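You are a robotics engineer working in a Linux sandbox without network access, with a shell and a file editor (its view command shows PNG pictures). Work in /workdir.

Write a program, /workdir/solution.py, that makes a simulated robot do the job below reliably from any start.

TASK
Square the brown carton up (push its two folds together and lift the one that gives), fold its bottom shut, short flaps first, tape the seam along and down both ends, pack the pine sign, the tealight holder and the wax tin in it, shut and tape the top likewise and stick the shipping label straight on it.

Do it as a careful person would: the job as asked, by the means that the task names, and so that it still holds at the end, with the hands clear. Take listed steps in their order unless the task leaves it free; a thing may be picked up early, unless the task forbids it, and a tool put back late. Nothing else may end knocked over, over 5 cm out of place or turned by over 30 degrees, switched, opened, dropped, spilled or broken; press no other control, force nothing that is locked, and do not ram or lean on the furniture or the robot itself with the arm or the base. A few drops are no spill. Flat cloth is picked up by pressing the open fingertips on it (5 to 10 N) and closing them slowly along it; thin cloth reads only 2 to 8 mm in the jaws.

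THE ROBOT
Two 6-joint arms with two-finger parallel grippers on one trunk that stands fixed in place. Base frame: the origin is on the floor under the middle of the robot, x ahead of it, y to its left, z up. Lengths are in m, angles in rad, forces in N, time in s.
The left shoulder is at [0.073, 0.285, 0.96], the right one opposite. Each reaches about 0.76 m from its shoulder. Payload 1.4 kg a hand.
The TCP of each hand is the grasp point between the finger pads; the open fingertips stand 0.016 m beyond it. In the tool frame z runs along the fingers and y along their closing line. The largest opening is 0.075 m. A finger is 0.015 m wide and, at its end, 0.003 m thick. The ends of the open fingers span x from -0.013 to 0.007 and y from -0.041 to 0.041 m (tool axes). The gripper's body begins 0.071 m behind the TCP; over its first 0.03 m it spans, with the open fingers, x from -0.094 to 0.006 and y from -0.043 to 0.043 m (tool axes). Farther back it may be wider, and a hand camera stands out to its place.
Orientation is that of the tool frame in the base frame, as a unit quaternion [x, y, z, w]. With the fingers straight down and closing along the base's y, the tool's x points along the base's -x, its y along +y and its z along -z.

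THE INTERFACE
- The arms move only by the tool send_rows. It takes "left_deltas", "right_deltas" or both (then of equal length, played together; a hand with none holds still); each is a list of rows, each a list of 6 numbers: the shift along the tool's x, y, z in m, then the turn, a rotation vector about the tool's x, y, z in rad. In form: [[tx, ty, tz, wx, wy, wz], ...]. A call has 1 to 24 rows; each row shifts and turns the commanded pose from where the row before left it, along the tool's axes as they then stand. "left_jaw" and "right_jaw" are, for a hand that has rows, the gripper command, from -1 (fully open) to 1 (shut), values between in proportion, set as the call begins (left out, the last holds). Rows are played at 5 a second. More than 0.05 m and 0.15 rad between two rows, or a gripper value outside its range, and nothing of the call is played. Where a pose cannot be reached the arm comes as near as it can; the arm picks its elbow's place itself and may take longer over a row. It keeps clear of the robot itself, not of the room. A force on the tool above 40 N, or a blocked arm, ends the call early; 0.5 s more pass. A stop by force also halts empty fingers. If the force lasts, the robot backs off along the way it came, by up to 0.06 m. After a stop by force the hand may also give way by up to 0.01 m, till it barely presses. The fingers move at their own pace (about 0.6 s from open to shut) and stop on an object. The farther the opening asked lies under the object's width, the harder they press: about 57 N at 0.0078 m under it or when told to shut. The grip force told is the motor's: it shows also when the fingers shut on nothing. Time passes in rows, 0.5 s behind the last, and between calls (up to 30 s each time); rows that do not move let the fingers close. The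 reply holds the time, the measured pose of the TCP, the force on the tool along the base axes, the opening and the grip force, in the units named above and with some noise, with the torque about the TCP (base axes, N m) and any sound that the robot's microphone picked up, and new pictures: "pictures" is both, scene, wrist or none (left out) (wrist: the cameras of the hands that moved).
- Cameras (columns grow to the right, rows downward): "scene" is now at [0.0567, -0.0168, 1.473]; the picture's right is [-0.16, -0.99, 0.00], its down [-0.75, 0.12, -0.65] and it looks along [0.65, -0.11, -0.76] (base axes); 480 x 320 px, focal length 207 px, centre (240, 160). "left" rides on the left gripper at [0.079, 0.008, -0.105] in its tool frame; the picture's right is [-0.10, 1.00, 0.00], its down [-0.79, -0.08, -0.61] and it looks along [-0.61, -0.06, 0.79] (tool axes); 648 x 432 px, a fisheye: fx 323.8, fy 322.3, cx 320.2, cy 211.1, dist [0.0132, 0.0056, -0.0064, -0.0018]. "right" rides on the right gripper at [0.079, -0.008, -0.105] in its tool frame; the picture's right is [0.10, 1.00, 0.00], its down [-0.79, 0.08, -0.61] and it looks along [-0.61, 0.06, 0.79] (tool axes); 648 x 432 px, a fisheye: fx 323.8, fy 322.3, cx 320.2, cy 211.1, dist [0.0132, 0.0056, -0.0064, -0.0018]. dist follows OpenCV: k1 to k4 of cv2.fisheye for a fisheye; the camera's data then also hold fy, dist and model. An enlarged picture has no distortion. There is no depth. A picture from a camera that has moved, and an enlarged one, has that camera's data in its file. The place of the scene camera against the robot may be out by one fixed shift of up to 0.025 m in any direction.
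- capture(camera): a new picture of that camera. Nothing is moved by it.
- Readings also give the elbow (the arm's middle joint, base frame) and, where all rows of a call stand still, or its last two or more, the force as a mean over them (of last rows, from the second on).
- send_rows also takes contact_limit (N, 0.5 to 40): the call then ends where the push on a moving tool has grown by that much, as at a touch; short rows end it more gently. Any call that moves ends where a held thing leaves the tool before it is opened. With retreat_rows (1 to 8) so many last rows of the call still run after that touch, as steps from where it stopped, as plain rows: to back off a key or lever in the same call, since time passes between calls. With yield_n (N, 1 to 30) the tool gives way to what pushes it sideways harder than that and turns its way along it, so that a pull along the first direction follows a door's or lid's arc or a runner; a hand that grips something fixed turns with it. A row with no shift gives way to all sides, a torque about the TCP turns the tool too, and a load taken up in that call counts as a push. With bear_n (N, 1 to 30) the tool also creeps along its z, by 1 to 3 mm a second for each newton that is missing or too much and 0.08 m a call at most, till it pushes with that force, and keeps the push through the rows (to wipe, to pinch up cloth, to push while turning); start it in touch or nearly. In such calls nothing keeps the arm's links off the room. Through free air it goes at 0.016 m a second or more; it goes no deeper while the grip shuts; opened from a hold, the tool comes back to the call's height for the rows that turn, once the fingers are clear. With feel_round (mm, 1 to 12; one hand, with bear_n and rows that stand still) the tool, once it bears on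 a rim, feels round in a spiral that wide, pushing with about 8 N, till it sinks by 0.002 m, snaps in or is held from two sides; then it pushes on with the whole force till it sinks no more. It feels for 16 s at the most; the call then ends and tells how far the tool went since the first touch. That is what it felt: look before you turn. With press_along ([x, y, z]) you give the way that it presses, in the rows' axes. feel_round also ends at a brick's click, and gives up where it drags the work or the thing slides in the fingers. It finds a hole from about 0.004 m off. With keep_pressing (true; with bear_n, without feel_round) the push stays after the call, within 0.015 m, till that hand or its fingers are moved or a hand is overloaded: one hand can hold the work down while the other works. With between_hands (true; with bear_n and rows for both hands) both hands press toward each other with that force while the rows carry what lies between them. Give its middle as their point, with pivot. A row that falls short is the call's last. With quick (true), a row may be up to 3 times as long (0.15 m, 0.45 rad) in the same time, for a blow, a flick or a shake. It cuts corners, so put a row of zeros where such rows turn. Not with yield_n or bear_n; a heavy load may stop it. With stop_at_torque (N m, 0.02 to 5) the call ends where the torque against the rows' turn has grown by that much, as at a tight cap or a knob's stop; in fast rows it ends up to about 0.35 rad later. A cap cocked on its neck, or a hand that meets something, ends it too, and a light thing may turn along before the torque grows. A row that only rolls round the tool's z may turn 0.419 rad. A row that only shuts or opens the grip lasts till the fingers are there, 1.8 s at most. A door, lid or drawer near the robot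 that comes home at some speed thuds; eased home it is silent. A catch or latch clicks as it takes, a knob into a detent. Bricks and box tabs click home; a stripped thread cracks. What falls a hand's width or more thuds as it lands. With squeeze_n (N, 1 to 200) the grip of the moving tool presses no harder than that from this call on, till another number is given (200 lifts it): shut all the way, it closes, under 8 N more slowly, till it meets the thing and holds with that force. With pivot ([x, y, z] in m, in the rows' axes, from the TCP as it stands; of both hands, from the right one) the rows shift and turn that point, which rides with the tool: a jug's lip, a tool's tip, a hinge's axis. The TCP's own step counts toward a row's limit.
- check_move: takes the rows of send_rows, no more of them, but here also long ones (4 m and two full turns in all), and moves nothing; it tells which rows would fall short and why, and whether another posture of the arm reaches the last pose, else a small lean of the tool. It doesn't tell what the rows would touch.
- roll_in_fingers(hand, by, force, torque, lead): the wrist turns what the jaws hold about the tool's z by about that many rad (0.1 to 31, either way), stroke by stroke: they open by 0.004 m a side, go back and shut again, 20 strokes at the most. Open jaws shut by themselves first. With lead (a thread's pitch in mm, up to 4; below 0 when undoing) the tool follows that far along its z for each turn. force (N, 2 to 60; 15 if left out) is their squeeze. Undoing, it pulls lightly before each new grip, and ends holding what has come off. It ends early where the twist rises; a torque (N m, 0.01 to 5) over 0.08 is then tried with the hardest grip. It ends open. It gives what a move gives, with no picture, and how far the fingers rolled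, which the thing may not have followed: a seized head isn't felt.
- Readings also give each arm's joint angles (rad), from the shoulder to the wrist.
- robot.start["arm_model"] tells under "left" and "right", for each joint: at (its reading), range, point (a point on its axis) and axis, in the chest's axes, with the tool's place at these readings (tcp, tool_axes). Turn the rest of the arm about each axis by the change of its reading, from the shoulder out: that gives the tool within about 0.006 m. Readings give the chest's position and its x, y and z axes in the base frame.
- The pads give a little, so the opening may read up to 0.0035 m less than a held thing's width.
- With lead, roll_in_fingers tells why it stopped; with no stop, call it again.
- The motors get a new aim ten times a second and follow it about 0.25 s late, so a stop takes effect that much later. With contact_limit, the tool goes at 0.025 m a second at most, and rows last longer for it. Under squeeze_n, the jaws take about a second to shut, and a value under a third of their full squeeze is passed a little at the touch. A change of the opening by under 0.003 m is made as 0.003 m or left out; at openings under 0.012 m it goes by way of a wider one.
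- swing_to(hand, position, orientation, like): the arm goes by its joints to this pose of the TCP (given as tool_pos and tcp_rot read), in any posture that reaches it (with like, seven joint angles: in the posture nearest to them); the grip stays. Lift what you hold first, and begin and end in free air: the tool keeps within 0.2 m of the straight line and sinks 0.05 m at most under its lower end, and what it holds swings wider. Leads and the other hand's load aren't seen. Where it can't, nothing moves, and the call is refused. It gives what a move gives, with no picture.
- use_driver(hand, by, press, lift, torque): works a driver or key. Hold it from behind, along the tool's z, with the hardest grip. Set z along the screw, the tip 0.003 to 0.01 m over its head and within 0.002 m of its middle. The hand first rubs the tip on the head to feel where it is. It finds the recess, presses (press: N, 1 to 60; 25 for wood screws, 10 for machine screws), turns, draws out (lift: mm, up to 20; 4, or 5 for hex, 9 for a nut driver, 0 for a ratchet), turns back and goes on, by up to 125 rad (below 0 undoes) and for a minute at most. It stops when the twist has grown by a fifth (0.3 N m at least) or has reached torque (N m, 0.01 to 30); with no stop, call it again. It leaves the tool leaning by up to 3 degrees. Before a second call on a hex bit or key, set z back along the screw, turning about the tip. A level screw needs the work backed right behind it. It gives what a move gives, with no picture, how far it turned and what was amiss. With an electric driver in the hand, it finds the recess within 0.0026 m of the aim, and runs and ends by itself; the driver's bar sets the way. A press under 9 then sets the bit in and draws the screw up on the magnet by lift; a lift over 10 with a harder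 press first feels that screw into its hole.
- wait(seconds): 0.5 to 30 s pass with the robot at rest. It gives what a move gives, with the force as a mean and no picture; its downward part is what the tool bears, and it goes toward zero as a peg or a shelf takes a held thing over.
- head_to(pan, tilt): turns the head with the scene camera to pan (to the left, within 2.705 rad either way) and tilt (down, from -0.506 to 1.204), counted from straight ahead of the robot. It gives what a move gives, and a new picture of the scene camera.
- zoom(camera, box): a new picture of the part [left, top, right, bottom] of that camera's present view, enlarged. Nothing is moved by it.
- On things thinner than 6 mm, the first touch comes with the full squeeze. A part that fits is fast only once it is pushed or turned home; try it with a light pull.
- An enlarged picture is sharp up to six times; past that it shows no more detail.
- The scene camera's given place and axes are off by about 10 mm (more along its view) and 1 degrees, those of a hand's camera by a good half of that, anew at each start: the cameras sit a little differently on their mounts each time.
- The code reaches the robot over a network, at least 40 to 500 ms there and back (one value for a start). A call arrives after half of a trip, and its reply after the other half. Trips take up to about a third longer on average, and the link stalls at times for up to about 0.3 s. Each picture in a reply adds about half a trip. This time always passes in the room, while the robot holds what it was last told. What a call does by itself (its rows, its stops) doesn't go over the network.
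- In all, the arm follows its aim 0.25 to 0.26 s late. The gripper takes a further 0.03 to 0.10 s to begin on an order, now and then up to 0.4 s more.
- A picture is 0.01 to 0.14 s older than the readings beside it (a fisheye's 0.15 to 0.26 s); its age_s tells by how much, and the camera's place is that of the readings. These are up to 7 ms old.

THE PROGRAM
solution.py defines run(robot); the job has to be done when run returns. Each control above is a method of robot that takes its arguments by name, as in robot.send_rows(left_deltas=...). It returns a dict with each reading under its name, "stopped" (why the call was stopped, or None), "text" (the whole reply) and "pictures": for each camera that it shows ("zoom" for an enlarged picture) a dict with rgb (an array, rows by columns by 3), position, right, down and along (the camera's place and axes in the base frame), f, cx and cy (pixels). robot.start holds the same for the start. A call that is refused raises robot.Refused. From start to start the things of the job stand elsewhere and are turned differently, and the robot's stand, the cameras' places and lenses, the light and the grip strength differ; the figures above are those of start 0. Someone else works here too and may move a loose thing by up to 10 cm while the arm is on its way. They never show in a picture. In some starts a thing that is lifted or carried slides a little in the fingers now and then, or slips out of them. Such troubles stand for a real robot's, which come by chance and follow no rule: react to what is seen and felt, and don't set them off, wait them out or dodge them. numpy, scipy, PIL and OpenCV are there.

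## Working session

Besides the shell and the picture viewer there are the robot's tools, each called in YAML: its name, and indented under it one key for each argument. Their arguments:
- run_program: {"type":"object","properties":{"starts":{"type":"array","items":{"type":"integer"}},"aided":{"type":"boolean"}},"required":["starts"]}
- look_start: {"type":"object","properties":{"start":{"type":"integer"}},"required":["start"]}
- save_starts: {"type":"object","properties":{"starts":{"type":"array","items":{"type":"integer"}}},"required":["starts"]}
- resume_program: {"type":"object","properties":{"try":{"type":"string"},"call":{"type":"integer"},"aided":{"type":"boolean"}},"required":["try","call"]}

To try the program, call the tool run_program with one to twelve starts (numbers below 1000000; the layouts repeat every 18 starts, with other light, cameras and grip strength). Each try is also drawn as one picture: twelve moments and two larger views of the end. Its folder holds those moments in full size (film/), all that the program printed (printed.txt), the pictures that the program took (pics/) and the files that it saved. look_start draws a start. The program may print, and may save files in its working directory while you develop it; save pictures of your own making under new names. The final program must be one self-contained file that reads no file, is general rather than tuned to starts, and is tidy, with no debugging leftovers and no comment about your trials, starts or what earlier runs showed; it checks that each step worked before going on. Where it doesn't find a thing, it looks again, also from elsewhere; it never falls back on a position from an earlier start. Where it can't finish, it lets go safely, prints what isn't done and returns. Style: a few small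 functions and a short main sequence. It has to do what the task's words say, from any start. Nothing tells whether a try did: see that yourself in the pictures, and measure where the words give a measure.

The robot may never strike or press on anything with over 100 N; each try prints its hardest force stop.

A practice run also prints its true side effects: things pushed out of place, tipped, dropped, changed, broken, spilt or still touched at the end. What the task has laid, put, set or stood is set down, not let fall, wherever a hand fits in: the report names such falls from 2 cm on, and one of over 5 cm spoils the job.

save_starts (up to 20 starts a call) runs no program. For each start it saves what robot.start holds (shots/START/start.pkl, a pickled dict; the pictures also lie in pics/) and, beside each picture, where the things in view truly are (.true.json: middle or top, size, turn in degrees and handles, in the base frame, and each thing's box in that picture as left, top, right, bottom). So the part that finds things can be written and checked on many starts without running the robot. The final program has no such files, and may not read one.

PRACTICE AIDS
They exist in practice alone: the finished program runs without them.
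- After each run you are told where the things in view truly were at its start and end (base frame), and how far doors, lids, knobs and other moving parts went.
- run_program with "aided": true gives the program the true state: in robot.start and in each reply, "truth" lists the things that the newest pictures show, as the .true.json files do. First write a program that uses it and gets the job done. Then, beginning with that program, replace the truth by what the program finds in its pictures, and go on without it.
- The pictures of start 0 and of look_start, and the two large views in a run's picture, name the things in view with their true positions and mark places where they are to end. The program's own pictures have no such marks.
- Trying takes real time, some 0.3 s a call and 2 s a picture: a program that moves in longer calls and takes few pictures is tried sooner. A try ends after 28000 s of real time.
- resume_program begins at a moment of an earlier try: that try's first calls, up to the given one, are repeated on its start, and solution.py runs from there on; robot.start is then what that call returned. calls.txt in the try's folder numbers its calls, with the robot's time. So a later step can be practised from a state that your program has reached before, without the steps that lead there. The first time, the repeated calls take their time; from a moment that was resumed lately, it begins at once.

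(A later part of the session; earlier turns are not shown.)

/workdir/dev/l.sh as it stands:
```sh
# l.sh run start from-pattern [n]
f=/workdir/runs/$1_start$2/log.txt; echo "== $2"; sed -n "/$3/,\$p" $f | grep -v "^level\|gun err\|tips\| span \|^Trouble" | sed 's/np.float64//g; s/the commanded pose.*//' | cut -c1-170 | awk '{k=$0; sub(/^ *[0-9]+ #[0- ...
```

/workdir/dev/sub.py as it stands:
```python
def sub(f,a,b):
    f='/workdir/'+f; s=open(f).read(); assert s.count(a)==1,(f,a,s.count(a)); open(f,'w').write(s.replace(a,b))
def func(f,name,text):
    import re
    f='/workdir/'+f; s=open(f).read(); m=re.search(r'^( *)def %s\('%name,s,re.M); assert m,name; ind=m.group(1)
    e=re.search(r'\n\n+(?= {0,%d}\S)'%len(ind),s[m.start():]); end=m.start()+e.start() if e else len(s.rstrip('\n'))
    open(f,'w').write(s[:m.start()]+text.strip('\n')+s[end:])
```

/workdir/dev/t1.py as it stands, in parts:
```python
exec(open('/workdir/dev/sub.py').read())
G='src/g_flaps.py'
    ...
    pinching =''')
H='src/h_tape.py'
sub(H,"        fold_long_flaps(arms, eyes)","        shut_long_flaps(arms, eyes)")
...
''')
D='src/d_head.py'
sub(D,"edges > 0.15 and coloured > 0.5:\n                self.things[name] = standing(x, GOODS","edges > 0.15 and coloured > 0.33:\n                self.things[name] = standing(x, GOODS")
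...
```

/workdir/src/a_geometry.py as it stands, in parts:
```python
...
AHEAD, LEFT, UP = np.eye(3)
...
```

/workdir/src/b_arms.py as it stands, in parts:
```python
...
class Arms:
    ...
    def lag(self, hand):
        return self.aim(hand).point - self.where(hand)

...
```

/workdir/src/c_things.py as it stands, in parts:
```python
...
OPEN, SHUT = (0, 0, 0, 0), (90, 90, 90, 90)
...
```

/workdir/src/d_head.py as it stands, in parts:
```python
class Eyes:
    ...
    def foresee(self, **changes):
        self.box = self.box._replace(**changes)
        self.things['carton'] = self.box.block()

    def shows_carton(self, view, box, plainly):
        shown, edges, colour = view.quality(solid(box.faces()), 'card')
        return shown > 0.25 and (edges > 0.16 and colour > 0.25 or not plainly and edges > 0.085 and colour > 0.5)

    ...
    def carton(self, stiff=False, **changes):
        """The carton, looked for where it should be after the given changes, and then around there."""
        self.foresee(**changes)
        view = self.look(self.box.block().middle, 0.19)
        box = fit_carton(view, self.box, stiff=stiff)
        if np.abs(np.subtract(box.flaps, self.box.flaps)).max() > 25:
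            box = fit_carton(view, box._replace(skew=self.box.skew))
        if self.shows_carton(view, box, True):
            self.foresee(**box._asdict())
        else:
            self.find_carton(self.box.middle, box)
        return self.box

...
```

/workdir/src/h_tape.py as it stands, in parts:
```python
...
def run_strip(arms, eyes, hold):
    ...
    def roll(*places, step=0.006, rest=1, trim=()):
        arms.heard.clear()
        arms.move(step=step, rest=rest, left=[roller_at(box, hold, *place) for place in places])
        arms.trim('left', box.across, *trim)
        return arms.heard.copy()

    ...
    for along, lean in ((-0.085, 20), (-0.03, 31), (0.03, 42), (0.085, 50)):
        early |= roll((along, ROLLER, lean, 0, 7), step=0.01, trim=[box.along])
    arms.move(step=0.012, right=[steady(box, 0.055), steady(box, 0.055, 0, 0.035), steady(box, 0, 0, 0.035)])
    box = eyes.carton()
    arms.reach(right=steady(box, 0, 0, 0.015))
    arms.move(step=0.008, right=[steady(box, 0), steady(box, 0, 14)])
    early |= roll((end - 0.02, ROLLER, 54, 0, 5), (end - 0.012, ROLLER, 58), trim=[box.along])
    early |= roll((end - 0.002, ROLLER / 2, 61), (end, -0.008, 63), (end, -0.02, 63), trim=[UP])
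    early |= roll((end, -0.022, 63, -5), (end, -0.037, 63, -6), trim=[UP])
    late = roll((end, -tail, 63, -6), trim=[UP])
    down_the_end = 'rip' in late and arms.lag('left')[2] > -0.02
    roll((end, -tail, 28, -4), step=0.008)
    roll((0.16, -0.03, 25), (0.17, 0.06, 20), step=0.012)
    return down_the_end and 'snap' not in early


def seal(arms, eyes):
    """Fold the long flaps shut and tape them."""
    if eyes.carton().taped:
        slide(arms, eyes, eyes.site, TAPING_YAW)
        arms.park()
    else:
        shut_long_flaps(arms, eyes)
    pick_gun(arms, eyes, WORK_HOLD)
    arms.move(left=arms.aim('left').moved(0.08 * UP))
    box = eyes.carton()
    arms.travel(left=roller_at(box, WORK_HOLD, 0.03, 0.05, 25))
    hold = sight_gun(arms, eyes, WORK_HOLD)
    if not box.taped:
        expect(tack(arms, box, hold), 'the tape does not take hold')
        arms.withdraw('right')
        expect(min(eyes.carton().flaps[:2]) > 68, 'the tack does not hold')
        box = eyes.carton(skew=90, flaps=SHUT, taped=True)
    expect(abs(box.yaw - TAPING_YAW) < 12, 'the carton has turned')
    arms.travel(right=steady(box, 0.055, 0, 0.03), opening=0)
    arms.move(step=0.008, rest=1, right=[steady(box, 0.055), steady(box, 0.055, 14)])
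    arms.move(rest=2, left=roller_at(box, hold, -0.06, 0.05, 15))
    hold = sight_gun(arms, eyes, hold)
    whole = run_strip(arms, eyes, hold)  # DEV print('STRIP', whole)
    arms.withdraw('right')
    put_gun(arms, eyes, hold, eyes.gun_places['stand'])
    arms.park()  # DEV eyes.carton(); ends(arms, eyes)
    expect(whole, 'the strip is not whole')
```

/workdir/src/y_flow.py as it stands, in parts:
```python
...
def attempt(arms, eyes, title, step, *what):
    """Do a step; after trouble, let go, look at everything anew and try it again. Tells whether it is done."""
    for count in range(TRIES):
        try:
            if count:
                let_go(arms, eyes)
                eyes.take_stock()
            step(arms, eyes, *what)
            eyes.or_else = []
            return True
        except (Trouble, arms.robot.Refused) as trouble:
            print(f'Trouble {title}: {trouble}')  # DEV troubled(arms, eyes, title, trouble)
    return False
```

```bash
cd /workdir && sed -n 78,140p runs/168_start1/log.txt | cut -c1-200; ls runs/168_start1/ runs/168_start1/pics | head -30; grep -n "" runs/168_start1/calls.txt | sed -n 280,322p | cut -c1-200
```

```text
     #270 heard: rip
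     #271 heard: rip
     #272 heard: snap
 491 #274 BOX 1 (0.387 0.024) y-28 a88[87 92 90 90] TRUE 1 (0.387 0.032) y-29 a88[90 90 93 93]
 491 #275 BOX 1 (0.388 0.026) y-29 a90[90 90 90 90] TRUE 1 (0.387 0.032) y-29 a88[90 90 93 93]
 504 #280 held gun off [-1. -4.  1.] [-1.  0.  0.] true [ 4. 13.  3.]
 504 #280 > run_strip
     #283 heard: rip
     #284 heard: rip
     #285 heard: rip
     #288 heard: rip
     #289 heard: rip
     #290 heard: rip
     #291 heard: rip
 527 #293 BOX 1 (0.388 0.027) y-29 a90[90 90 90 90] TRUE 1 (0.387 0.033) y-29 a87[90 90 93 93] Q 0.91 0.15 0.61
 527 #294 BOX 1 (0.387 0.025) y-29 a88[18 67 80 87] TRUE 1 (0.387 0.033) y-29 a87[90 90 93 93]
     #299 heard: rip
     #301 heard: snap
STRIP False
 565 #311 BOX 1 (0.386 0.025) y-29 a87[18 67 77 -9] ?
Trouble shutting and taping the bottom: the strip is not whole
#318 T seal: the strip is not whole
 586 #319 > let_go
     #321 REACH right [ 0.22  -0.499  1.03 ] [-0.9  0.1  1.4  1.6  0.  -0. ] [-0.06]
 592 #328 gun err [-0. -9.  0.] tilt 0
 592 #329 > shut_long_flaps
 592 #330 > crease_long_flap
 608 #334 BOX 1 (0.386 0.025) y-29 a87[18 67 77 -9] TRUE 1 (0.386 0.034) y-29 a88[90 90 93 93]
 616 #339 BOX 1 (0.385 0.026) y-29 a87[18 67 73 -6] TRUE 1 (0.385 0.034) y-29 a88[90 90 93 93]
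 616 #339 > crease_long_flap
 616 #340 BOX 1 (0.385 0.026) y-28 a87[18 67 73 -6] TRUE 1 (0.385 0.034) y-29 a88[90 90 93 93]
 620 #342 BOX 1 (0.384 0.026) y-28 a87[18 67 73 -6] TRUE 1 (0.385 0.034) y-29 a88[90 90 93 93]
 627 #347 BOX 1 (0.384 0.026) y-28 a87[18 67 78 -7] TRUE 1 (0.385 0.034) y-29 a87[90 90 93 93]
 627 #347 > crease_long_flap
 627 #348 BOX 1 (0.384 0.026) y-28 a87[18 67 78 -7] TRUE 1 (0.385 0.034) y-29 a87[90 90 93 93]
 631 #350 BOX 1 (0.384 0.026) y-28 a87[18 67 78 -7] TRUE 1 (0.385 0.034) y-29 a87[90 90 93 93]
 639 #355 BOX 1 (0.384 0.026) y-28 a87[18 67 73 -6] TRUE 1 (0.385 0.034) y-29 a87[90 90 93 93]
 639 #355 > crease_long_flap
 639 #356 BOX 1 (0.384 0.026) y-28 a87[18 67 73 -6] TRUE 1 (0.385 0.034) y-29 a87[90 90 93 93]
 643 #358 BOX 1 (0.384 0.026) y-29 a87[18 67 73 -6] TRUE 1 (0.385 0.034) y-29 a87[90 90 93 93]
 650 #363 BOX 1 (0.384 0.026) y-28 a87[18 67 78 -7] TRUE 1 (0.385 0.034) y-29 a87[90 90 93 93]
 650 #363 > crease_long_flap
 650 #364 BOX 1 (0.384 0.026) y-28 a87[18 67 78 -7] TRUE 1 (0.385 0.034) y-29 a87[90 90 93 93]
 654 #366 BOX 1 (0.384 0.026) y-28 a87[18 67 78 -7] TRUE 1 (0.385 0.034) y-29 a87[90 90 93 93]
 662 #371 BOX 1 (0.384 0.026) y-28 a87[18 67 78 -9] TRUE 1 (0.385 0.035) y-29 a88[90 90 93 93]
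 662 #371 > crease_long_flap
 662 #372 BOX 1 (0.384 0.026) y-28 a87[18 67 78 -9] TRUE 1 (0.385 0.035) y-29 a88[90 90 93 93]
 666 #374 BOX 1 (0.384 0.026) y-29 a87[18 67 78 -9] TRUE 1 (0.385 0.035) y-29 a88[90 90 93 93]
 673 #379 BOX 1 (0.384 0.026) y-28 a87[18 67 80 -9] TRUE 1 (0.384 0.035) y-29 a88[90 90 93 93]
 673 #379 > crease_long_flap
 673 #380 BOX 1 (0.383 0.026) y-29 a87[18 67 80 -9] TRUE 1 (0.384 0.035) y-29 a88[90 90 93 93]
 677 #382 BOX 1 (0.384 0.027) y-29 a87[18 67 80 -9] TRUE 1 (0.384 0.035) y-29 a88[90 90 93 93]
 685 #387 BOX 1 (0.383 0.026) y-29 a87[18 67 77 -9] TRUE 1 (0.384 0.035) y-29 a87[90 90 93 93]
 685 #387 > crease_long_flap
 685 #388 BOX 1 (0.383 0.026) y-29 a87[18 67 77 -9] TRUE 1 (0.384 0.035) y-29 a87[90 90 93 93]
 689 #390 BOX 1 (0.383 0.027) y-29 a87[18 67 77 -9] TRUE 1 (0.384 0.035) y-29 a87[90 90 93 93]
 696 #395 BOX 1 (0.383 0.026) y-28 a87[18 67 72 -9] TRUE 1 (0.384 0.035) y-29 a87[90 90 93 93]
 696 #395 > crease_long_flap
 696 #396 BOX 1 (0.383 0.027) y-28 a87[18 67 72 -9] TRUE 1 (0.384 0.035) y-29 a87[90 90 93 93]
 700 #398 BOX 1 (0.383 0.026) y-28 a87[18 67 72 -9] TRUE 1 (0.384 0.035) y-29 a87[90 90 93 93]
Trouble shutting and taping the bottom: the long flaps are not creased
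#402 T seal>shut_long_flaps: the long flaps are not creased
FAILED step 6 #403
runs/168_start1/:
calls.txt
data.pkl
film
film.png
log.txt
o_0008.jpg
o_0009.jpg
o_0013.jpg
o_0014.jpg
o_0100.jpg
o_0101.jpg
o_0102.jpg
o_0103.jpg
o_0104.jpg
o_0105.jpg
o_0106.jpg
o_0108.jpg
o_0120.jpg
o_0121.jpg
o_0122.jpg
o_0124.jpg
o_0129.jpg
o_0130.jpg
o_0132.jpg
o_0141.jpg
o_0144.jpg
o_0148.jpg
o_0149.jpg
o_0151.jpg
280:280 503.6 s zoom
281:281 506.2 s send_rows
282:282 508.0 s send_rows
283:283 509.5 s send_rows
284:284 511.3 s send_rows
285:285 512.9 s send_rows
286:286 514.3 s send_rows
287:287 516.0 s send_rows
288:288 517.4 s send_rows
289:289 519.3 s send_rows
290:290 521.3 s send_rows
291:291 523.3 s send_rows
292:292 526.6 s send_rows
293:293 526.7 s zoom
294:294 526.9 s zoom
295:295 530.3 s send_rows
296:296 532.5 s send_rows
297:297 534.3 s send_rows
298:298 536.4 s send_rows
299:299 538.2 s send_rows
300:300 539.6 s send_rows
301:301 541.9 s send_rows
302:302 545.1 s send_rows
303:303 547.7 s send_rows
304:304 553.1 s send_rows
305:305 554.2 s send_rows
306:306 556.2 s send_rows
307:307 557.0 s send_rows
308:308 558.9 s send_rows
309:309 560.3 s send_rows
310:310 565.1 s send_rows
311:311 565.2 s zoom
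312:312 572.0 s send_rows
313:313 574.4 s send_rows
314:314 574.5 s capture
315:315 578.5 s send_rows
316:316 578.5 s capture
317:317 584.0 s send_rows
318:318 586.4 s send_rows
319:319 586.4 s zoom
320:320 587.8 s send_rows
321:321 589.4 s send_rows
322:322 591.0 s send_rows
```

```bash
cd /workdir && cat dev/aid.py; cat dev/m3.py; cat dev/oo.py
```

```text
# ======== development only: truth-backed eyes, logging ========
import pickle, os
np.set_printoptions(precision=3, suppress=True, linewidth=160)
def carton_fit(th):
    def model(x):
        K=Rot.from_rotvec(x[3:6]).as_matrix(); H,L,W=K.T; a=x[6]; d=-np.cos(a)*L+np.sin(a)*W; n=np.sin(a)*L+np.cos(a)*W; o=x[:3]
        side={'front':(o-0.075*d-0.00175*W,L,0.051),'back':(o+0.075*d+0.00175*W,-L,0.051),'left':(o+0.105*L+0.00175*n,d,0.047),'right':(o-0.105*L-0.00175*n,-d,0.047)}
        r=[]
        for k,(p,ax,h) in side.items():
            t=th.get('brown carton %s wall'%k)
            if t: r+=[*(p-t['centre']),*(0.1*(H+t['axis'])),0.1*(a-np.radians(180-t['now'] if k=='back' else t['now']))]
            for e,sg in (('bottom',1),('top',-1)):
                t=th.get('brown carton %s %s flap'%(k,e))
                if t: r+=[*(p-sg*h*H-t['pivot']),*(0.1*(sg*ax-t['axis']))]
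        return r+[1e-5*(a-np.pi/2)]*7
    top=None
    for b in (0,1.57,-1.57,3.0):
        s=least_squares(model,[0.4,0,0.82,0,b,0,1.4])
        if top is None or s.cost<top.cost: top=s
        if top.cost<2e-5: break
    x=top.x
    return x[:3],Rot.from_rotvec(x[3:6]).as_matrix(),np.degrees(x[6])
def true_carton(th,old):
    o,K,a=carton_fit(th); yaw=yaw_of(K[:,1])-90; H=yawed(yaw).T@K[:,0]
    pitch=np.degrees(np.arctan2(-H[2],H[0])); turns=int(round(pitch/90))%4
    foot=on_table(o+(0.075*cos(a)*K[:,1] if turns==0 else 0))
    names={1:('front bottom','back bottom','left bottom','right bottom'),3:('back top','front top','left top','right top')}.get(turns)
    flaps=tuple(th.get('brown carton %s flap'%n,{'now':old.flaps[i]})['now'] for i,n in enumerate(names)) if names else (0,0,0,0)
    box=Carton(foot,yaw,turns,a,flaps)
    return box,(wrap(pitch,90),np.degrees(np.arcsin(K[2,1])),o[2]-box.middle[2])
def true_gun(t,G0):
    c=np.array(t['centre']); d=np.array(t['handles'][0])-c
    def f(w):
        G=Rot.from_rotvec(w).as_matrix()@G0; n=G[:,0]
        return [*((G@[-0.0935,-0.017,0]-d)/0.0005),(np.degrees(np.arccos(np.clip(G[2,2],-1,1)))-t['tilt'])/0.3,*(0.02*w),wrap(yaw_of(n)-t['yaw'])/0.5]
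    G=yawed(t['yaw']) if t['tilt']<3 else Rot.from_rotvec(least_squares(f,np.zeros(3)).x).as_matrix()@G0
    return Gun(c+G@[0.1415,-0.0505,0],G)
def true_block(t):
    lo,hi=t['foot_top_z']; return Block(np.array([*t['centre'][:2],(lo+hi)/2]),yawed(t['yaw']),np.array([*t['size'][:2],hi-lo])/2)
LAST={}
def overlay(v,name,*shapes):
    im=(v.picture['rgb']*(0.65+0.35*v.open)[...,None]).astype(np.uint8)
    for s in shapes:
        for u in v.project(Sketch(s,v.eye,0.005).points): cv2.circle(im,tuple(int(k) for k in np.round(u)),0,(0,255,255),-1)
    cv2.putText(im,'%d %s'%(CALLS[0],name),(4,14),0,0.5,(255,255,0),1); cv2.imwrite('o_%04d.jpg'%CALLS[0],im[...,::-1])
def show_box(b): return '%d (%.3f %.3f) y%.0f a%.0f%s'%(b.turns,*b.foot[:2],b.yaw,b.skew,np.round(b.flaps).astype(int) if b.turns%2 else '')
class DevEyes(Eyes):
    said=None
    def look(s,*a,**k):
        s.view=v=Eyes.look(s,*a,**k); import sys; pic=dict(v.picture); pic['rgb']=cv2.imencode('.png',pic['rgb'])[1]
        with open('data.pkl','ab') as f:
            pickle.dump(dict(tag=sys._getframe(1).f_code.co_name,call=CALLS[0],pic=pic,truth=LAST.get('truth'),mount=s.mount.copy(),box=s.box and tuple(s.box),hidden=s.hidden(k.get('with_load',True)),
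                whole=None if s.whole.picture is getattr(s,'kept',None) else s.whole.picture,pose={h:s.arms.reading(h) for h in SIDE},things={k:tuple(t) for k,t in s.things.items()}),f)
        s.kept=s.whole.picture; return v
    def th(s): return {t['name']:t for t in LAST.get('truth') or []}
    def shows_carton(s,view,box,plainly):
        ok=Eyes.shows_carton(s,view,box,plainly); q=view.quality(solid(box.faces()),'card'); overlay(view,show_box(box)+' q%.2f %.2f %.2f'%q,solid(box.faces())); text='BOX '+show_box(box); th=s.th()
        if sum('wall' in n or 'flap' in n for n in th)>=4:
            t,off=true_carton(th,box); e=1000*(box.foot-t.foot)[:2]
            if t.turns!=box.turns or np.abs(e).max()>6 or abs(t.yaw-box.yaw)>2.5 or abs(t.skew-box.skew)>2.5 or np.abs(np.subtract(t.flaps,box.flaps)).max()>6: text+=' TRUE '+show_box(t)
            if max(abs(off[0]),abs(off[1]))>2.5: text+=' OFF %.0f %.0f'%off[:2]
        else: text+=' ?'
        if not ok or q[1]<0.13: text+=' Q %.2f %.2f %.2f'%q
        if not ok or s.said is None or s.said.turns!=box.turns or norm(s.said.foot-box.foot)>0.004 or np.abs(carton_numbers(s.said)-carton_numbers(box)).max()>2.5 or 'TRUE' in text: log(s.arms,text)
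        s.said=box; return ok
    def gun(s):
        try: g=Eyes.gun(s)
        except Trouble: overlay(s.view,'no gun'); raise
        overlay(s.view,'gun q%.2f %.2f %.2f'%s.view.quality(gun_shape(g),'red'),gun_shape(g)); t=s.th().get('red tape gun')
        if t and norm(g.roller-true_gun(t,g.axes).roller)>0.007: log(s.arms,'gun err %s tilt %s'%(np.round(1000*(g.roller-true_gun(t,g.axes).roller)),t['tilt']))
        return g
    def held_gun(s,guess):
        try: g=Eyes.held_gun(s,guess)
        except Trouble: overlay(s.view,'no held gun',gun_shape(guess)); raise
        overlay(s.view,'held q%.2f %.2f %.2f'%s.view.quality(gun_shape(g),'red'),gun_shape(g)); t=s.th().get('red tape gun')
        log(s.arms,'held gun off %s %s true %s'%(np.round(1000*(g.roller-guess.roller)),np.degrees(Rot.from_matrix(g.axes@guess.axes.T).as_rotvec()).round(),np.round(1000*(true_gun(t,g.axes).roller-guess.roller)) if t else '?'))
        return g
import builtins
LOUD=[False]
def print(*a):
    with open('log.txt','a') as f: builtins.print(*a,file=f)
    if LOUD[0]: builtins.print(*a)
def say(*a):
    print(*a)
    if not LOUD[0]: builtins.print(*a)
def troubled(arms,eyes,title,trouble):
    import traceback; tb=traceback.extract_tb(trouble.__traceback__)
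    say('#%d T %s: %s'%(CALLS[0],'>'.join(f.name for f in tb[1:] if f.name not in ('g','expect','move','traced_move','call')),str(trouble)[:110])); save()
    if eyes.whole is not None: overlay(eyes.look(eyes.box.middle+0.04*UP,0.27),'trouble')
def steps(arms,eyes,last=99):
    while STEP[0]<min(last+1,len(STEPS)):
        log(arms,'STEP %d %s'%(STEP[0],STEPS[STEP[0]][0])); save()
        if not attempt(arms,eyes,*STEPS[STEP[0]]): say('FAILED step',STEP[0],'#%d'%CALLS[0]); return
        STEP[0]+=1
    save(); say('DONE to step',STEP[0]-1,'#%d'%CALLS[0])
def log(arms,text): print('%4.0f #%d %s'%(arms.reply['time'],CALLS[0],text))
CALLS=[0]
class Counted:
    def __init__(s,r): s._r=r; s.start=r.start; s.Refused=r.Refused
    def __getattr__(s,n):
        def call(**k):
            CALLS[0]+=1; r=getattr(s._r,n)(**k); LAST['truth']=r.get('truth')
            extra=[l for l in r.get('text','').split('\n') if l and not l.startswith(('time','left','right','chest','head','stops so far','stopped in','picture','zoom','truth'))]
            extra+=[l.replace('out of reach, approached as far as the arm can:','') for l in r.get('text','').split('\n') if 'out of reach' in l]
            if extra and n=='send_rows': print('     #%d'%CALLS[0],' | '.join(extra)[:150])
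            return r
        return call
def traced(name):
    f=globals()[name]
    def g(arms,*a,**k):
        log(arms,'> '+name); save(); return f(arms,*a,**k)
    g.__name__=name; globals()[name]=g
for n in 'lay_out push_folds press_over shift stand_up lay_down ease_short_flaps fold_short_flaps shut_long_flaps crease_long_flap tow pick_gun tack run_strip pick_good stow_good peel_label lay_label rub_label let_go'.split(): traced(n)
CROP=np.s_[80:293,160:480]; ONLY=None; TRACE=set(); SHOW='wrist'; FORCES=False; SPLIT=0; LOCAL=False
def fmt(v): return '('+' '.join('%d'%round(k) for k in v)+')'
_move=Arms.move
def move(s,*a,**k):
    import sys; fr=sys._getframe(1); name=fr.f_code.co_name
    n=min([len(k[h]) if isinstance(k[h],list) else 1 for h in SIDE if h in k])
    if name in TRACE and SPLIT and n>SPLIT:
        for i in range(0,n,SPLIT): traced_move(s,name,*a,**{**k,'rest':k.get('rest',0) if i+SPLIT>=n else 0,**{h:k[h][i:i+SPLIT] for h in SIDE if h in k}})
    else: traced_move(s,name,*a,**k)
def traced_move(s,name,*a,**k):
    _move(s,*a,**k)
    if name in TRACE:
        hands=[h for h in SIDE if h in k]; text=' '.join('%s%s%s'%(h[0].upper(),fmt(1000*s.lag(h)),'F'+fmt(s.reply[h+'_force']) if FORCES else '') for h in hands); th={}
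        for h in ([h for h in hands if ONLY in (None,h)] if SHOW=='wrist' else ['zoom'] if SHOW=='zoom' else []):
            if h=='zoom': v=EYE[0].look(np.mean([s.aim(h).point for h in hands],0),0.16); im=v.picture['rgb'].copy()
            else: r=s.robot.capture(camera=h); im=cv2.resize(r['pictures'][h]['rgb'][CROP],(480,320),interpolation=cv2.INTER_CUBIC); im=(255*(im/255)**0.7).astype(np.uint8)
            th.update({t['name']:t for t in LAST['truth'] or []})
            cv2.putText(im,'%d %s %s'%(CALLS[0],name,h),(4,14),0,0.5,(255,255,0),1); cv2.imwrite('o_%04d.jpg'%CALLS[0],im[...,::-1])
        if sum('wall' in n or 'flap' in n for n in th)>=2:
            t,off=true_carton(th,EYE[0].box); text+=' T '+show_box(t)+(' OFF %.0f %.0f %.3f'%off if max(abs(off[0]),abs(off[1]),500*abs(off[2]))>2.5 else '')
            if LOCAL:
                o,K,_=carton_fit(th); text+=' in '+' '.join(fmt(1000*K.T@(s.where(h)-o))+fmt(100*K.T@s.reading(h)[1][:,2]) for h in hands)
            elif t.turns==0: text+=''.join(' %s%.0f'%(''.join(w[0] for w in n.split()[2:4]),v['now']) for n,v in th.items() if 'flap' in n and abs(v['now'])>1)
        if 'red tape gun' in th and len(s.arm['left'].held):
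            b=EYE[0].box; g0=MORE.get('hold',WORK_HOLD).gun(*s.reading('left')); g=true_gun(th['red tape gun'],g0.axes)
            text+=' G%s rot%s apart %.0f'%(fmt(1000*(g.roller-b.top)@b.axes),fmt(np.degrees(Rot.from_matrix(g.axes@g0.axes.T).as_rotvec())@b.axes),1000*apart(s.body('left'),s.body('right')))
        log(s,' .%s %s'%(name[:5],text))
Arms.move=move; EYE=[]
_route=Arms.route
def route(s,hand,goal,other,ignore):
    q=_route(s,hand,goal,other,ignore); b=s.arm[hand].balls(q); g=np.minimum(s.clearance(b,ignore),apart(b,other))
    if g.min()<min(0.012,g[0]-0.004,g[-1]-0.004): print('     #%d ROUTE'%CALLS[0],hand,np.round(1000*g[::2]).astype(int))
    return q
Arms.route=route
_row=Arm.row
def row(s,aim):
    q,m=joints(s.name,[aim])
    if m[0]<-0.03 and CALLS[0]!=getattr(s,'warned',None): s.warned=CALLS[0]; print('     #%d REACH'%CALLS[0],s.name,aim.point,q[0].round(1),m.round(2))
    return _row(s,aim)
Arm.row=row

STEP=[0]
def save(name=None):
    e=EYE[0]; a=e.arms
    if e.whole is None: return
    st=dict(e={k:(tuple(v) if isinstance(v,tuple) else v) for k,v in e.__dict__.items() if k in('mount','box','site','table_edge','lying_gun','label_side')},whole=e.whole.picture,
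        things={k:tuple(t) for k,t in a.things.items()},arm={h:{k:(tuple(v) if k in ('aim','origin') and v is not None else v) for k,v in a.arm[h].__dict__.items()} for h in SIDE},calls=CALLS[0],time=a.reply['time'],at=np.r_[a.reading('left')[0],a.reading('right')[0]],
        more={k:tuple(v) for k,v in e.gun_places.items()},step=STEP[0],faults=dict(FAULTS),q=np.r_[a.angles('left'),a.angles('right')])
    pickle.dump(st,open('s_%d.pkl'%CALLS[0],'wb'))
    if name: log(a,'saved '+name)
MORE={}
def restore(run):
    import glob; p=np.r_[EYE[0].arms.angles('left'),EYE[0].arms.angles('right')]
    st=min((pickle.load(open(f,'rb')) for f in glob.glob('/workdir/runs/%s/s_*.pkl'%(run if '_' in run else run+'_*'))),key=lambda st:0.01*abs(st.get('time',0)-EYE[0].arms.reply['time'])+0.3*norm(st['q']-p)); FAULTS.update(st['faults']); e=EYE[0]; a=e.arms; e.__dict__.update(st['e']); e.box=Carton(*e.box); e.lying_gun=Gun(*e.lying_gun); e.whole=View(st['whole'],e.mount)
    a.things.update({k:Block(*t) for k,t in st['things'].items()}); CALLS[0]=st['calls']; e.gun_places={k:Gun(*v) for k,v in st['more'].items()}; STEP[0]=st.get('step',0)
    if abs(st['time']-a.reply['time'])>0.6: print('RESTORE MISMATCH',st['time'],a.reply['time'])
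    for h in SIDE: a.arm[h].__dict__.update(st['arm'][h]); a.arm[h].aim=Pose(*a.arm[h].aim); a.arm[h].origin=a.arm[h].origin and Pose(*a.arm[h].origin)
def run(robot):
    import traceback
    robot=Counted(robot); arms=Arms(robot)
    EYE.append(EYES(robot,arms))
    try: main(arms,EYE[0])
    except Trouble as e: say('#%d TROUBLE %s'%(CALLS[0],e))
    except Exception: say(traceback.format_exc()[-700:])
    robot.head_to(pan=2.5,tilt=-0.4)
EYES=DevEyes

def peek(arms,hand,eye,target,name='peek'):
    """wrist camera at eye looking at target"""
    c=np.array([0.079,0,-0.105]); v=unit(np.array([-0.61,0,0.79])); C=frame(v,np.array([0.79,0,0.61])); best_=None
    for spin in range(0,360,20):
        R=frame(target-eye,UP+0.01*AHEAD)@yawed(spin)@C.T; p=Pose(eye,R,ZERO,c); r=arms.room(opening=0,**{hand:[p]})
        if best_ is None or r>best_[0]: best_=r,p
    if best_[0]<0: print('peek no room',best_[0]); return
    arms.travel(opening=0,**{hand:best_[1]}); im=arms.robot.capture(camera=hand)['pictures'][hand]['rgb']; im=cv2.resize(im[56:376,84:564],(480,320)); im=(255*(im/255)**0.7).astype(np.uint8)
    cv2.putText(im,'%d %s %s'%(CALLS[0],name,hand),(4,14),0,0.5,(255,255,0),1); cv2.imwrite('o_%04d.jpg'%CALLS[0],im[...,::-1])
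def ends(arms,eyes):
    b=eyes.box
    for h in SIDE: peek(arms,h,b.top+SIDE[h]*0.27*b.along+0.12*UP-0.05*b.across,b.top+SIDE[h]*0.105*b.along-0.03*UP)
    arms.park()
TRIES=2; TRACE={'crease_long_flap'}; SHOW='zoom'; FORCES=False; SPLIT=0; LOCAL=True; LOUD=[1]
def main(arms,eyes):
    restore('162')
    crease_long_flap(arms,eyes,NEAR); eyes.carton(); crease_long_flap(arms,eyes,FAR); eyes.carton()
import sys,glob,cv2,numpy as np
# oo.py run cols scale start:call,call ...
a=sys.argv[1:]; ims=[]
for spec in a[3:]:
    s,calls=spec.split(':')
    fs=sorted(glob.glob('/workdir/runs/%s_start%s/o_*.jpg'%(a[0],s)))
    for c in calls.split(','):
        if '-' in c: lo,hi=map(int,c.split('-')); ims+=[cv2.imread(f) for f in fs if lo<=int(f[-8:-4])<=hi]
        else: ims.append(cv2.imread(min(fs,key=lambda f:abs(int(f[-8:-4])-int(c)))))
cols,sc=int(a[1]),float(a[2]); ims=[cv2.resize(i,None,fx=sc,fy=sc,interpolation=cv2.INTER_AREA) for i in ims]; ims+=[ims[0]*0]*(-len(ims)%cols)
cv2.imwrite('/workdir/pics/a.png',np.vstack([np.hstack(ims[i:i+cols]) for i in range(0,len(ims),cols)])); print(len(ims))
```

```bash
cd /workdir && python3 dev/oo.py 168 3 1 1:293,294,311,314,316 7:292,309,312,314; sed -n 55,75p runs/168_start7/log.txt | cut -c1-200; cat src/d_find.py
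```

```text
9
     #269 heard: rip
     #270 heard: rip
     #271 heard: snap
 489 #274 BOX 1 (0.411 -0.035) y-30 a90[90 90 90 90]
 501 #279 held gun off [1. 8. 1.] [ 3. -0. -0.] true [-2. 12.  1.]
 501 #279 > run_strip
     #283 heard: rip
     #284 heard: rip
     #287 heard: rip
     #288 heard: rip
     #289 heard: rip
     #290 heard: rip
     #295 heard: rip
     #297 heard: rip
     #299 heard: snap
STRIP False
Trouble shutting and taping the bottom: the strip is not whole
#316 T seal: the strip is not whole
 579 #317 > let_go
 586 #325 BOX 1 (0.410 -0.034) y-30 a89[12 69 83 -6] ?
 586 #327 > shut_long_flaps
# ---------------------------------------------------------------- finding the things

BLACK_BOARD, RED_BOARD = (0.33, 0.28, 0.015), (0.2, 0.26, 0.015)
LABEL_HEIGHT = BOARD + 0.075
PLATE_EDGE = np.array([0.156, -0.25, 0.893])
COLOUR_AND_SWING = {'pine sign': ('wood', 90), 'tealight holder': ('walnut', 45), 'wax tin': ('green', 0)}
FLAP_ANGLES = 2 * [range(-12, 97, 3)] + 2 * [range(-45, 112, 3)]
MOUNT_SPREAD = 0.01


def standing(x, size, foot):
    return Block(np.array([x[0], x[1], foot + size[2] / 2]), yawed(x[2]), np.array(size) / 2)


def slab(size, foot):
    """The shape, by (x, y, yaw), of a block that stands at height foot."""
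    return lambda x: solid(box_faces(standing(x, size, foot)))


def square(middle, axes, side):
    return np.array([(middle - axes @ [side / 2, side / 2, 0], side * axes[:, 0], side * axes[:, 1])])


def good_shape(name, foot):
    def shape(x):
        block = standing(x, GOODS[name], foot)
        top = block.middle + block.half[2] * UP
        if name == 'wax tin':
            rim, height = ring(top, block.axes, 0.028, 16), 2 * block.half[2] * UP
            wall = np.concatenate([ring(top, block.axes, 0.027, 16), np.tile(-height, (16, 1, 1))], 1)
            return np.vstack([wall, square(top, block.axes, 0.039)]), np.vstack([rim, rim - [height, ZERO]])
        return solid(box_faces(block), ring(top, block.axes, 0.0204) if name == 'tealight holder' else NOTHING)
    return shape


def gun_shape(gun):
    def top(point, z):
        return gun.roller + gun.axes @ (point + z * UP)

    handle = box_faces(Block(top(np.array([-0.231, 0.033, 0]), 0), gun.axes, np.array([0.064, 0.01, 0.018])))
    rings = [ring(top(point, z), gun.axes, radius)
             for point, z, radius in ((ROLL, 0.026, 0.053), (ROLL, 0.026, 0.0375), (ROLL, 0.029, 0.0145), (ZERO, 0.0275, ROLLER))]
    return np.vstack([handle, square(top(ROLL, 0.026), gun.axes, 0.04)]), np.vstack([sides(handle), *rings])


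def lying_gun(x):
    """The gun on its board, by (x, y, yaw) of its roll."""
    return Gun(np.array([x[0], x[1], BOARD + 0.029]) - yawed(x[2]) @ ROLL, yawed(x[2]))


def hanging_label(x):
    """The label's shape by (x, y, yaw, z) of its held end, and by how it is rolled, is pitched and droops."""
    axes = yawed(x[2]) @ turn(AHEAD, x[4])
    runs, width = [LABEL[0] / 3 * axes @ turn(LEFT, x[5] + k * x[6])[:, 0] for k in (0, 0.7, 1)], LABEL[1] * axes[:, 1]
    corners = np.cumsum([x[[0, 1, 3]] - width / 2, *runs[:2]], 0)
    faces = np.array([(corner, run, width) for corner, run in zip(corners, runs)])
    return faces, sides(faces)[[*range(7), 11]]


def leaflet(x):
    axes = yawed(x[2]) @ turn(LEFT, 30.5)
    return Block(on_table(x) + axes @ [0.1, 0, 0.154], axes, np.array([0.1, 0.211, 0.151]))


def leaflet_shape(x):
    return NO_FACES, sides(box_faces(leaflet(x))[3:4])


def plate_shape(x):
    return NO_FACES, np.array([(PLATE_EDGE, 0.35 * LEFT)])


def carton_of(box, x):
    return box._replace(foot=on_table(x), yaw=x[2], skew=x[3], flaps=tuple(x[4:]))


def carton_shape(box):
    """The carton's shape by (x, y, yaw, skew, four flaps)."""
    return lambda x: solid(carton_of(box, x).faces())


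def carton_numbers(box):
    return np.array([*box.foot[:2], box.yaw, box.skew, *box.flaps])


def fit(view, shape, colour, guess, reach, swing):
    """(x, y, yaw) of a thing of a known shape and colour."""
    paint = view.paint(colour)
    x = view.search(shape, np.array(guess, float), paint, reach, swing, max(0.004, reach / 8))[0]
    x = view.search(shape, x, paint, max(0.006, reach / 8), min(swing, 4), 0.003, 2)[0]
    return view.refine(shape, x, [0.01, 0.01, 3])


def fit_carton(view, box, reach=0.024, swing=10, stiff=False):
    """The carton near a guess; a stiff one keeps its skew and its flaps."""
    shape, paint = carton_shape(box), view.paint('card')

    def varied(x, index, values):
        return [np.concatenate([x[:index], [value], x[index + 1:]]) for value in values]

    def sharpness(x):
        return view.match(Sketch(shape(x), view.eye), paint * (box.turns == LYING), 1)[0]

    shears, folds = (box.turns in ways and not (stiff or box.taped) for ways in ((LYING, BOTTOM_UP), (BOTTOM_UP, UPRIGHT)))
    x = view.search(shape, carton_numbers(box), paint, reach, swing, 0.008 if reach < 0.05 else 0.012)[0]
    if box.turns % 1:
        tilted = [box._replace(turns=BOTTOM_UP + tilt / 90) for tilt in range(25, 76, 4)]
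        (x, _), box = max(((view.search(carton_shape(b), x, paint, 0.024, 0, 0.006), b) for b in tilted), key=lambda found: found[0][1])
        shape = carton_shape(box)
    elif shears:
        skews = (FLAT, 13, 22, 32, 43, 54, 65, 75, 83, 90, 98, 108) if box.turns == LYING else (25, 35, 45, 55, 65, 75, 82, 90, 98, 110)
        tries = varied(x, 3, [skew for skew in skews if abs(skew - box.skew) < 25])
        x = max((view.search(shape, t, paint, 0.016, 0 if box.turns == LYING else 5) for t in tries), key=lambda found: found[1])[0]
    x = view.search(shape, x, paint, 0.008, 4, 0.004, 2)[0]
    spread = [0.01, 0.01, 3, *np.where([shears and x[3] > FLAT] + [folds] * 4, 4, 1e-3)]
    x = view.refine(shape, x, spread)
    if shears and box.turns == LYING and x[3] > 50:
        skews = np.add.outer([x[3], 180 - x[3]], np.arange(-9, 10, 1.5)).flat
        x = max((t + np.pad(0.15 * (cos(t[3]) - cos(x[3])) * yawed(x[2])[:2, 1], (0, 6)) for t in varied(x, 3, skews)), key=sharpness)
    elif folds:
        for index, (guess, angles) in enumerate(zip(box.flaps, FLAP_ANGLES[:2 if min(box.flaps[:2]) > 40 else 4]), 4):
            x = max(varied(x, index, angles), key=lambda t: sharpness(t) - 0.0006 * min(abs(t[index] - guess), 35))
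    return carton_of(box, view.refine(shape, x, spread, (2, 2)))


def fit_held_gun(view, gun, grip):
    """The gun near a guess, which is off mainly by a turn about the grip; its red hub leads the way."""
    def turned(x):
        spin = Rot.from_rotvec(x[3:]).as_matrix()
        return Gun(grip + x[:3] + spin @ (gun.roller - grip), spin @ gun.axes)

    spread, hub = np.repeat([0.003, 0.05], 3), view.project(view.peak('red', gun.hub[2], 0.05, gun.hub, (0.05, 0.05)))
    x = spread * least_squares(lambda x: [*(view.project(turned(spread * x).hub) - hub), *x], np.zeros(6)).x
    return turned(view.refine(lambda x: gun_shape(turned(x)), x, spread, (6, 4, 3, 2)))


def plate_offset(view):
    """How far ahead of its place the edge of the robot's own plate seems to lie."""
    offsets = np.arange(-0.05, 0.05, 0.001)
    grid = PLATE_EDGE + offsets[:, None, None] * AHEAD + np.linspace(0, 0.35, 30)[:, None] * LEFT
    return offsets[np.cumsum(view.sample(view.colour('grey'), view.project(grid)).mean(1) - 0.6).argmax()]


def calibrate(sights, mount):
    """The camera's mount that fits best to things of known size and height; a sight is (view, shape, (x, y, yaw))."""
    numbers = np.concatenate([mount / MOUNT_SPREAD, np.zeros(3 * len(sights))])

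    def shapes(numbers):
        for (view, shape, x), change in zip(sights, numbers[6:].reshape(-1, 3)):
            view.remount(numbers[:6] * MOUNT_SPREAD)
            yield view, shape(x + change * [0.05, 0.05, 5])

    for reach in (6, 5, 4, 3, 2, 2):
        misses = [view.sightings(shape, reach, 0.008) for view, shape in shapes(numbers)]
        numbers = adjust(lambda numbers: np.concatenate([miss(shape) for miss, (_, shape) in zip(misses, shapes(numbers))]), numbers)
    return numbers[:6] * MOUNT_SPREAD
```

View /workdir/pics/a.png

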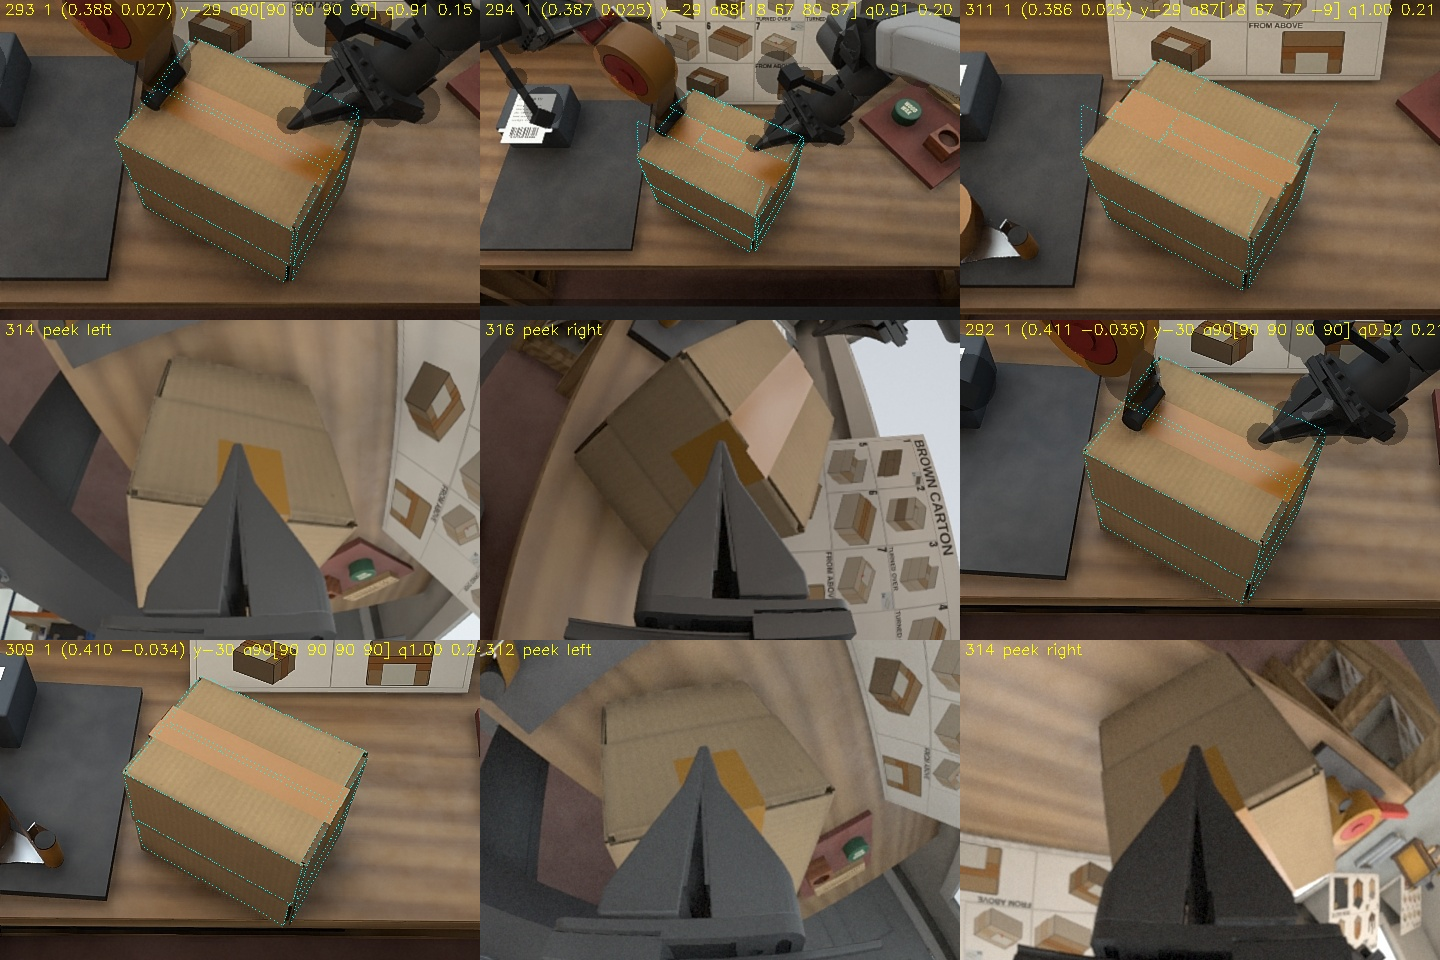

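```bash
cd /workdir && python3 - <<'E'
exec(open('/workdir/dev/sub.py').read())
sub('src/h_tape.py','''    early |= roll((end, -0.022, 63, -5), (end, -0.037, 63, -6), trim=[UP])
    late = roll((end, -tail, 63, -6), trim=[UP])
    down_the_end = 'rip' in late and arms.lag('left')[2] > -0.02
''','''    late = roll((end, -0.022, 63, -5), (end, -0.037, 63, -6), trim=[UP])
    early |= late
    late |= roll((end, -tail, 63, -6), trim=[UP])
    down_the_end = 'rip' in late and arms.lag('left')[2] > -0.02
''')
sub('src/h_tape.py','''        box = eyes.carton(skew=90, flaps=SHUT, taped=True)
''','''        eyes.or_else = []
        box = eyes.carton(skew=90, flaps=SHUT, taped=True)
''')
sub('src/d_head.py','''        if self.shows_carton(view, box, True):
            self.foresee(**box._asdict())
''','''        if self.shows_carton(view, box, True):
            self.foresee(**box._asdict())
            self.or_else = []
''')
E
sh dev/l.sh 168 14 "STEP 7" 40; python3 dev/oo.py 168 3 1 14:310-345
```

```text
== 14
 631 #313 STEP 7 turning the carton upright
 631 #314 > lay_down
 631 #315 > shift
{'left': (38, 70, -90), 'right': (38, 70, 90)} [0.012, 0.012]
 638 #318 BOX 1 (0.352 -0.011) y-36 a90[90 90 90 90] TRUE 1 (0.351 -0.013) y-37 a92[90 90 92 98]
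#320 T turn_to>lay_down>slide>shift>play: the arm was stopped: stopped in row 7 (right hand): the arm was blocked (hand on something outside); the comma
 642 #321 > let_go
 653 #333 > lay_down
 653 #334 > shift
{'left': (38, 70, -90), 'right': (38, 70, 90)} [0.012, 0.012]
 663 #337 BOX 1 (0.354 -0.010) y-37 a90[90 90 90 90] TRUE 1 (0.352 -0.012) y-38 a92[90 90 92 98]
#339 T turn_to>lay_down>slide>shift>play: the arm was stopped: stopped in row 7 (right hand): the arm was blocked (hand on something outside); the comma
FAILED step 7 #340
15
```

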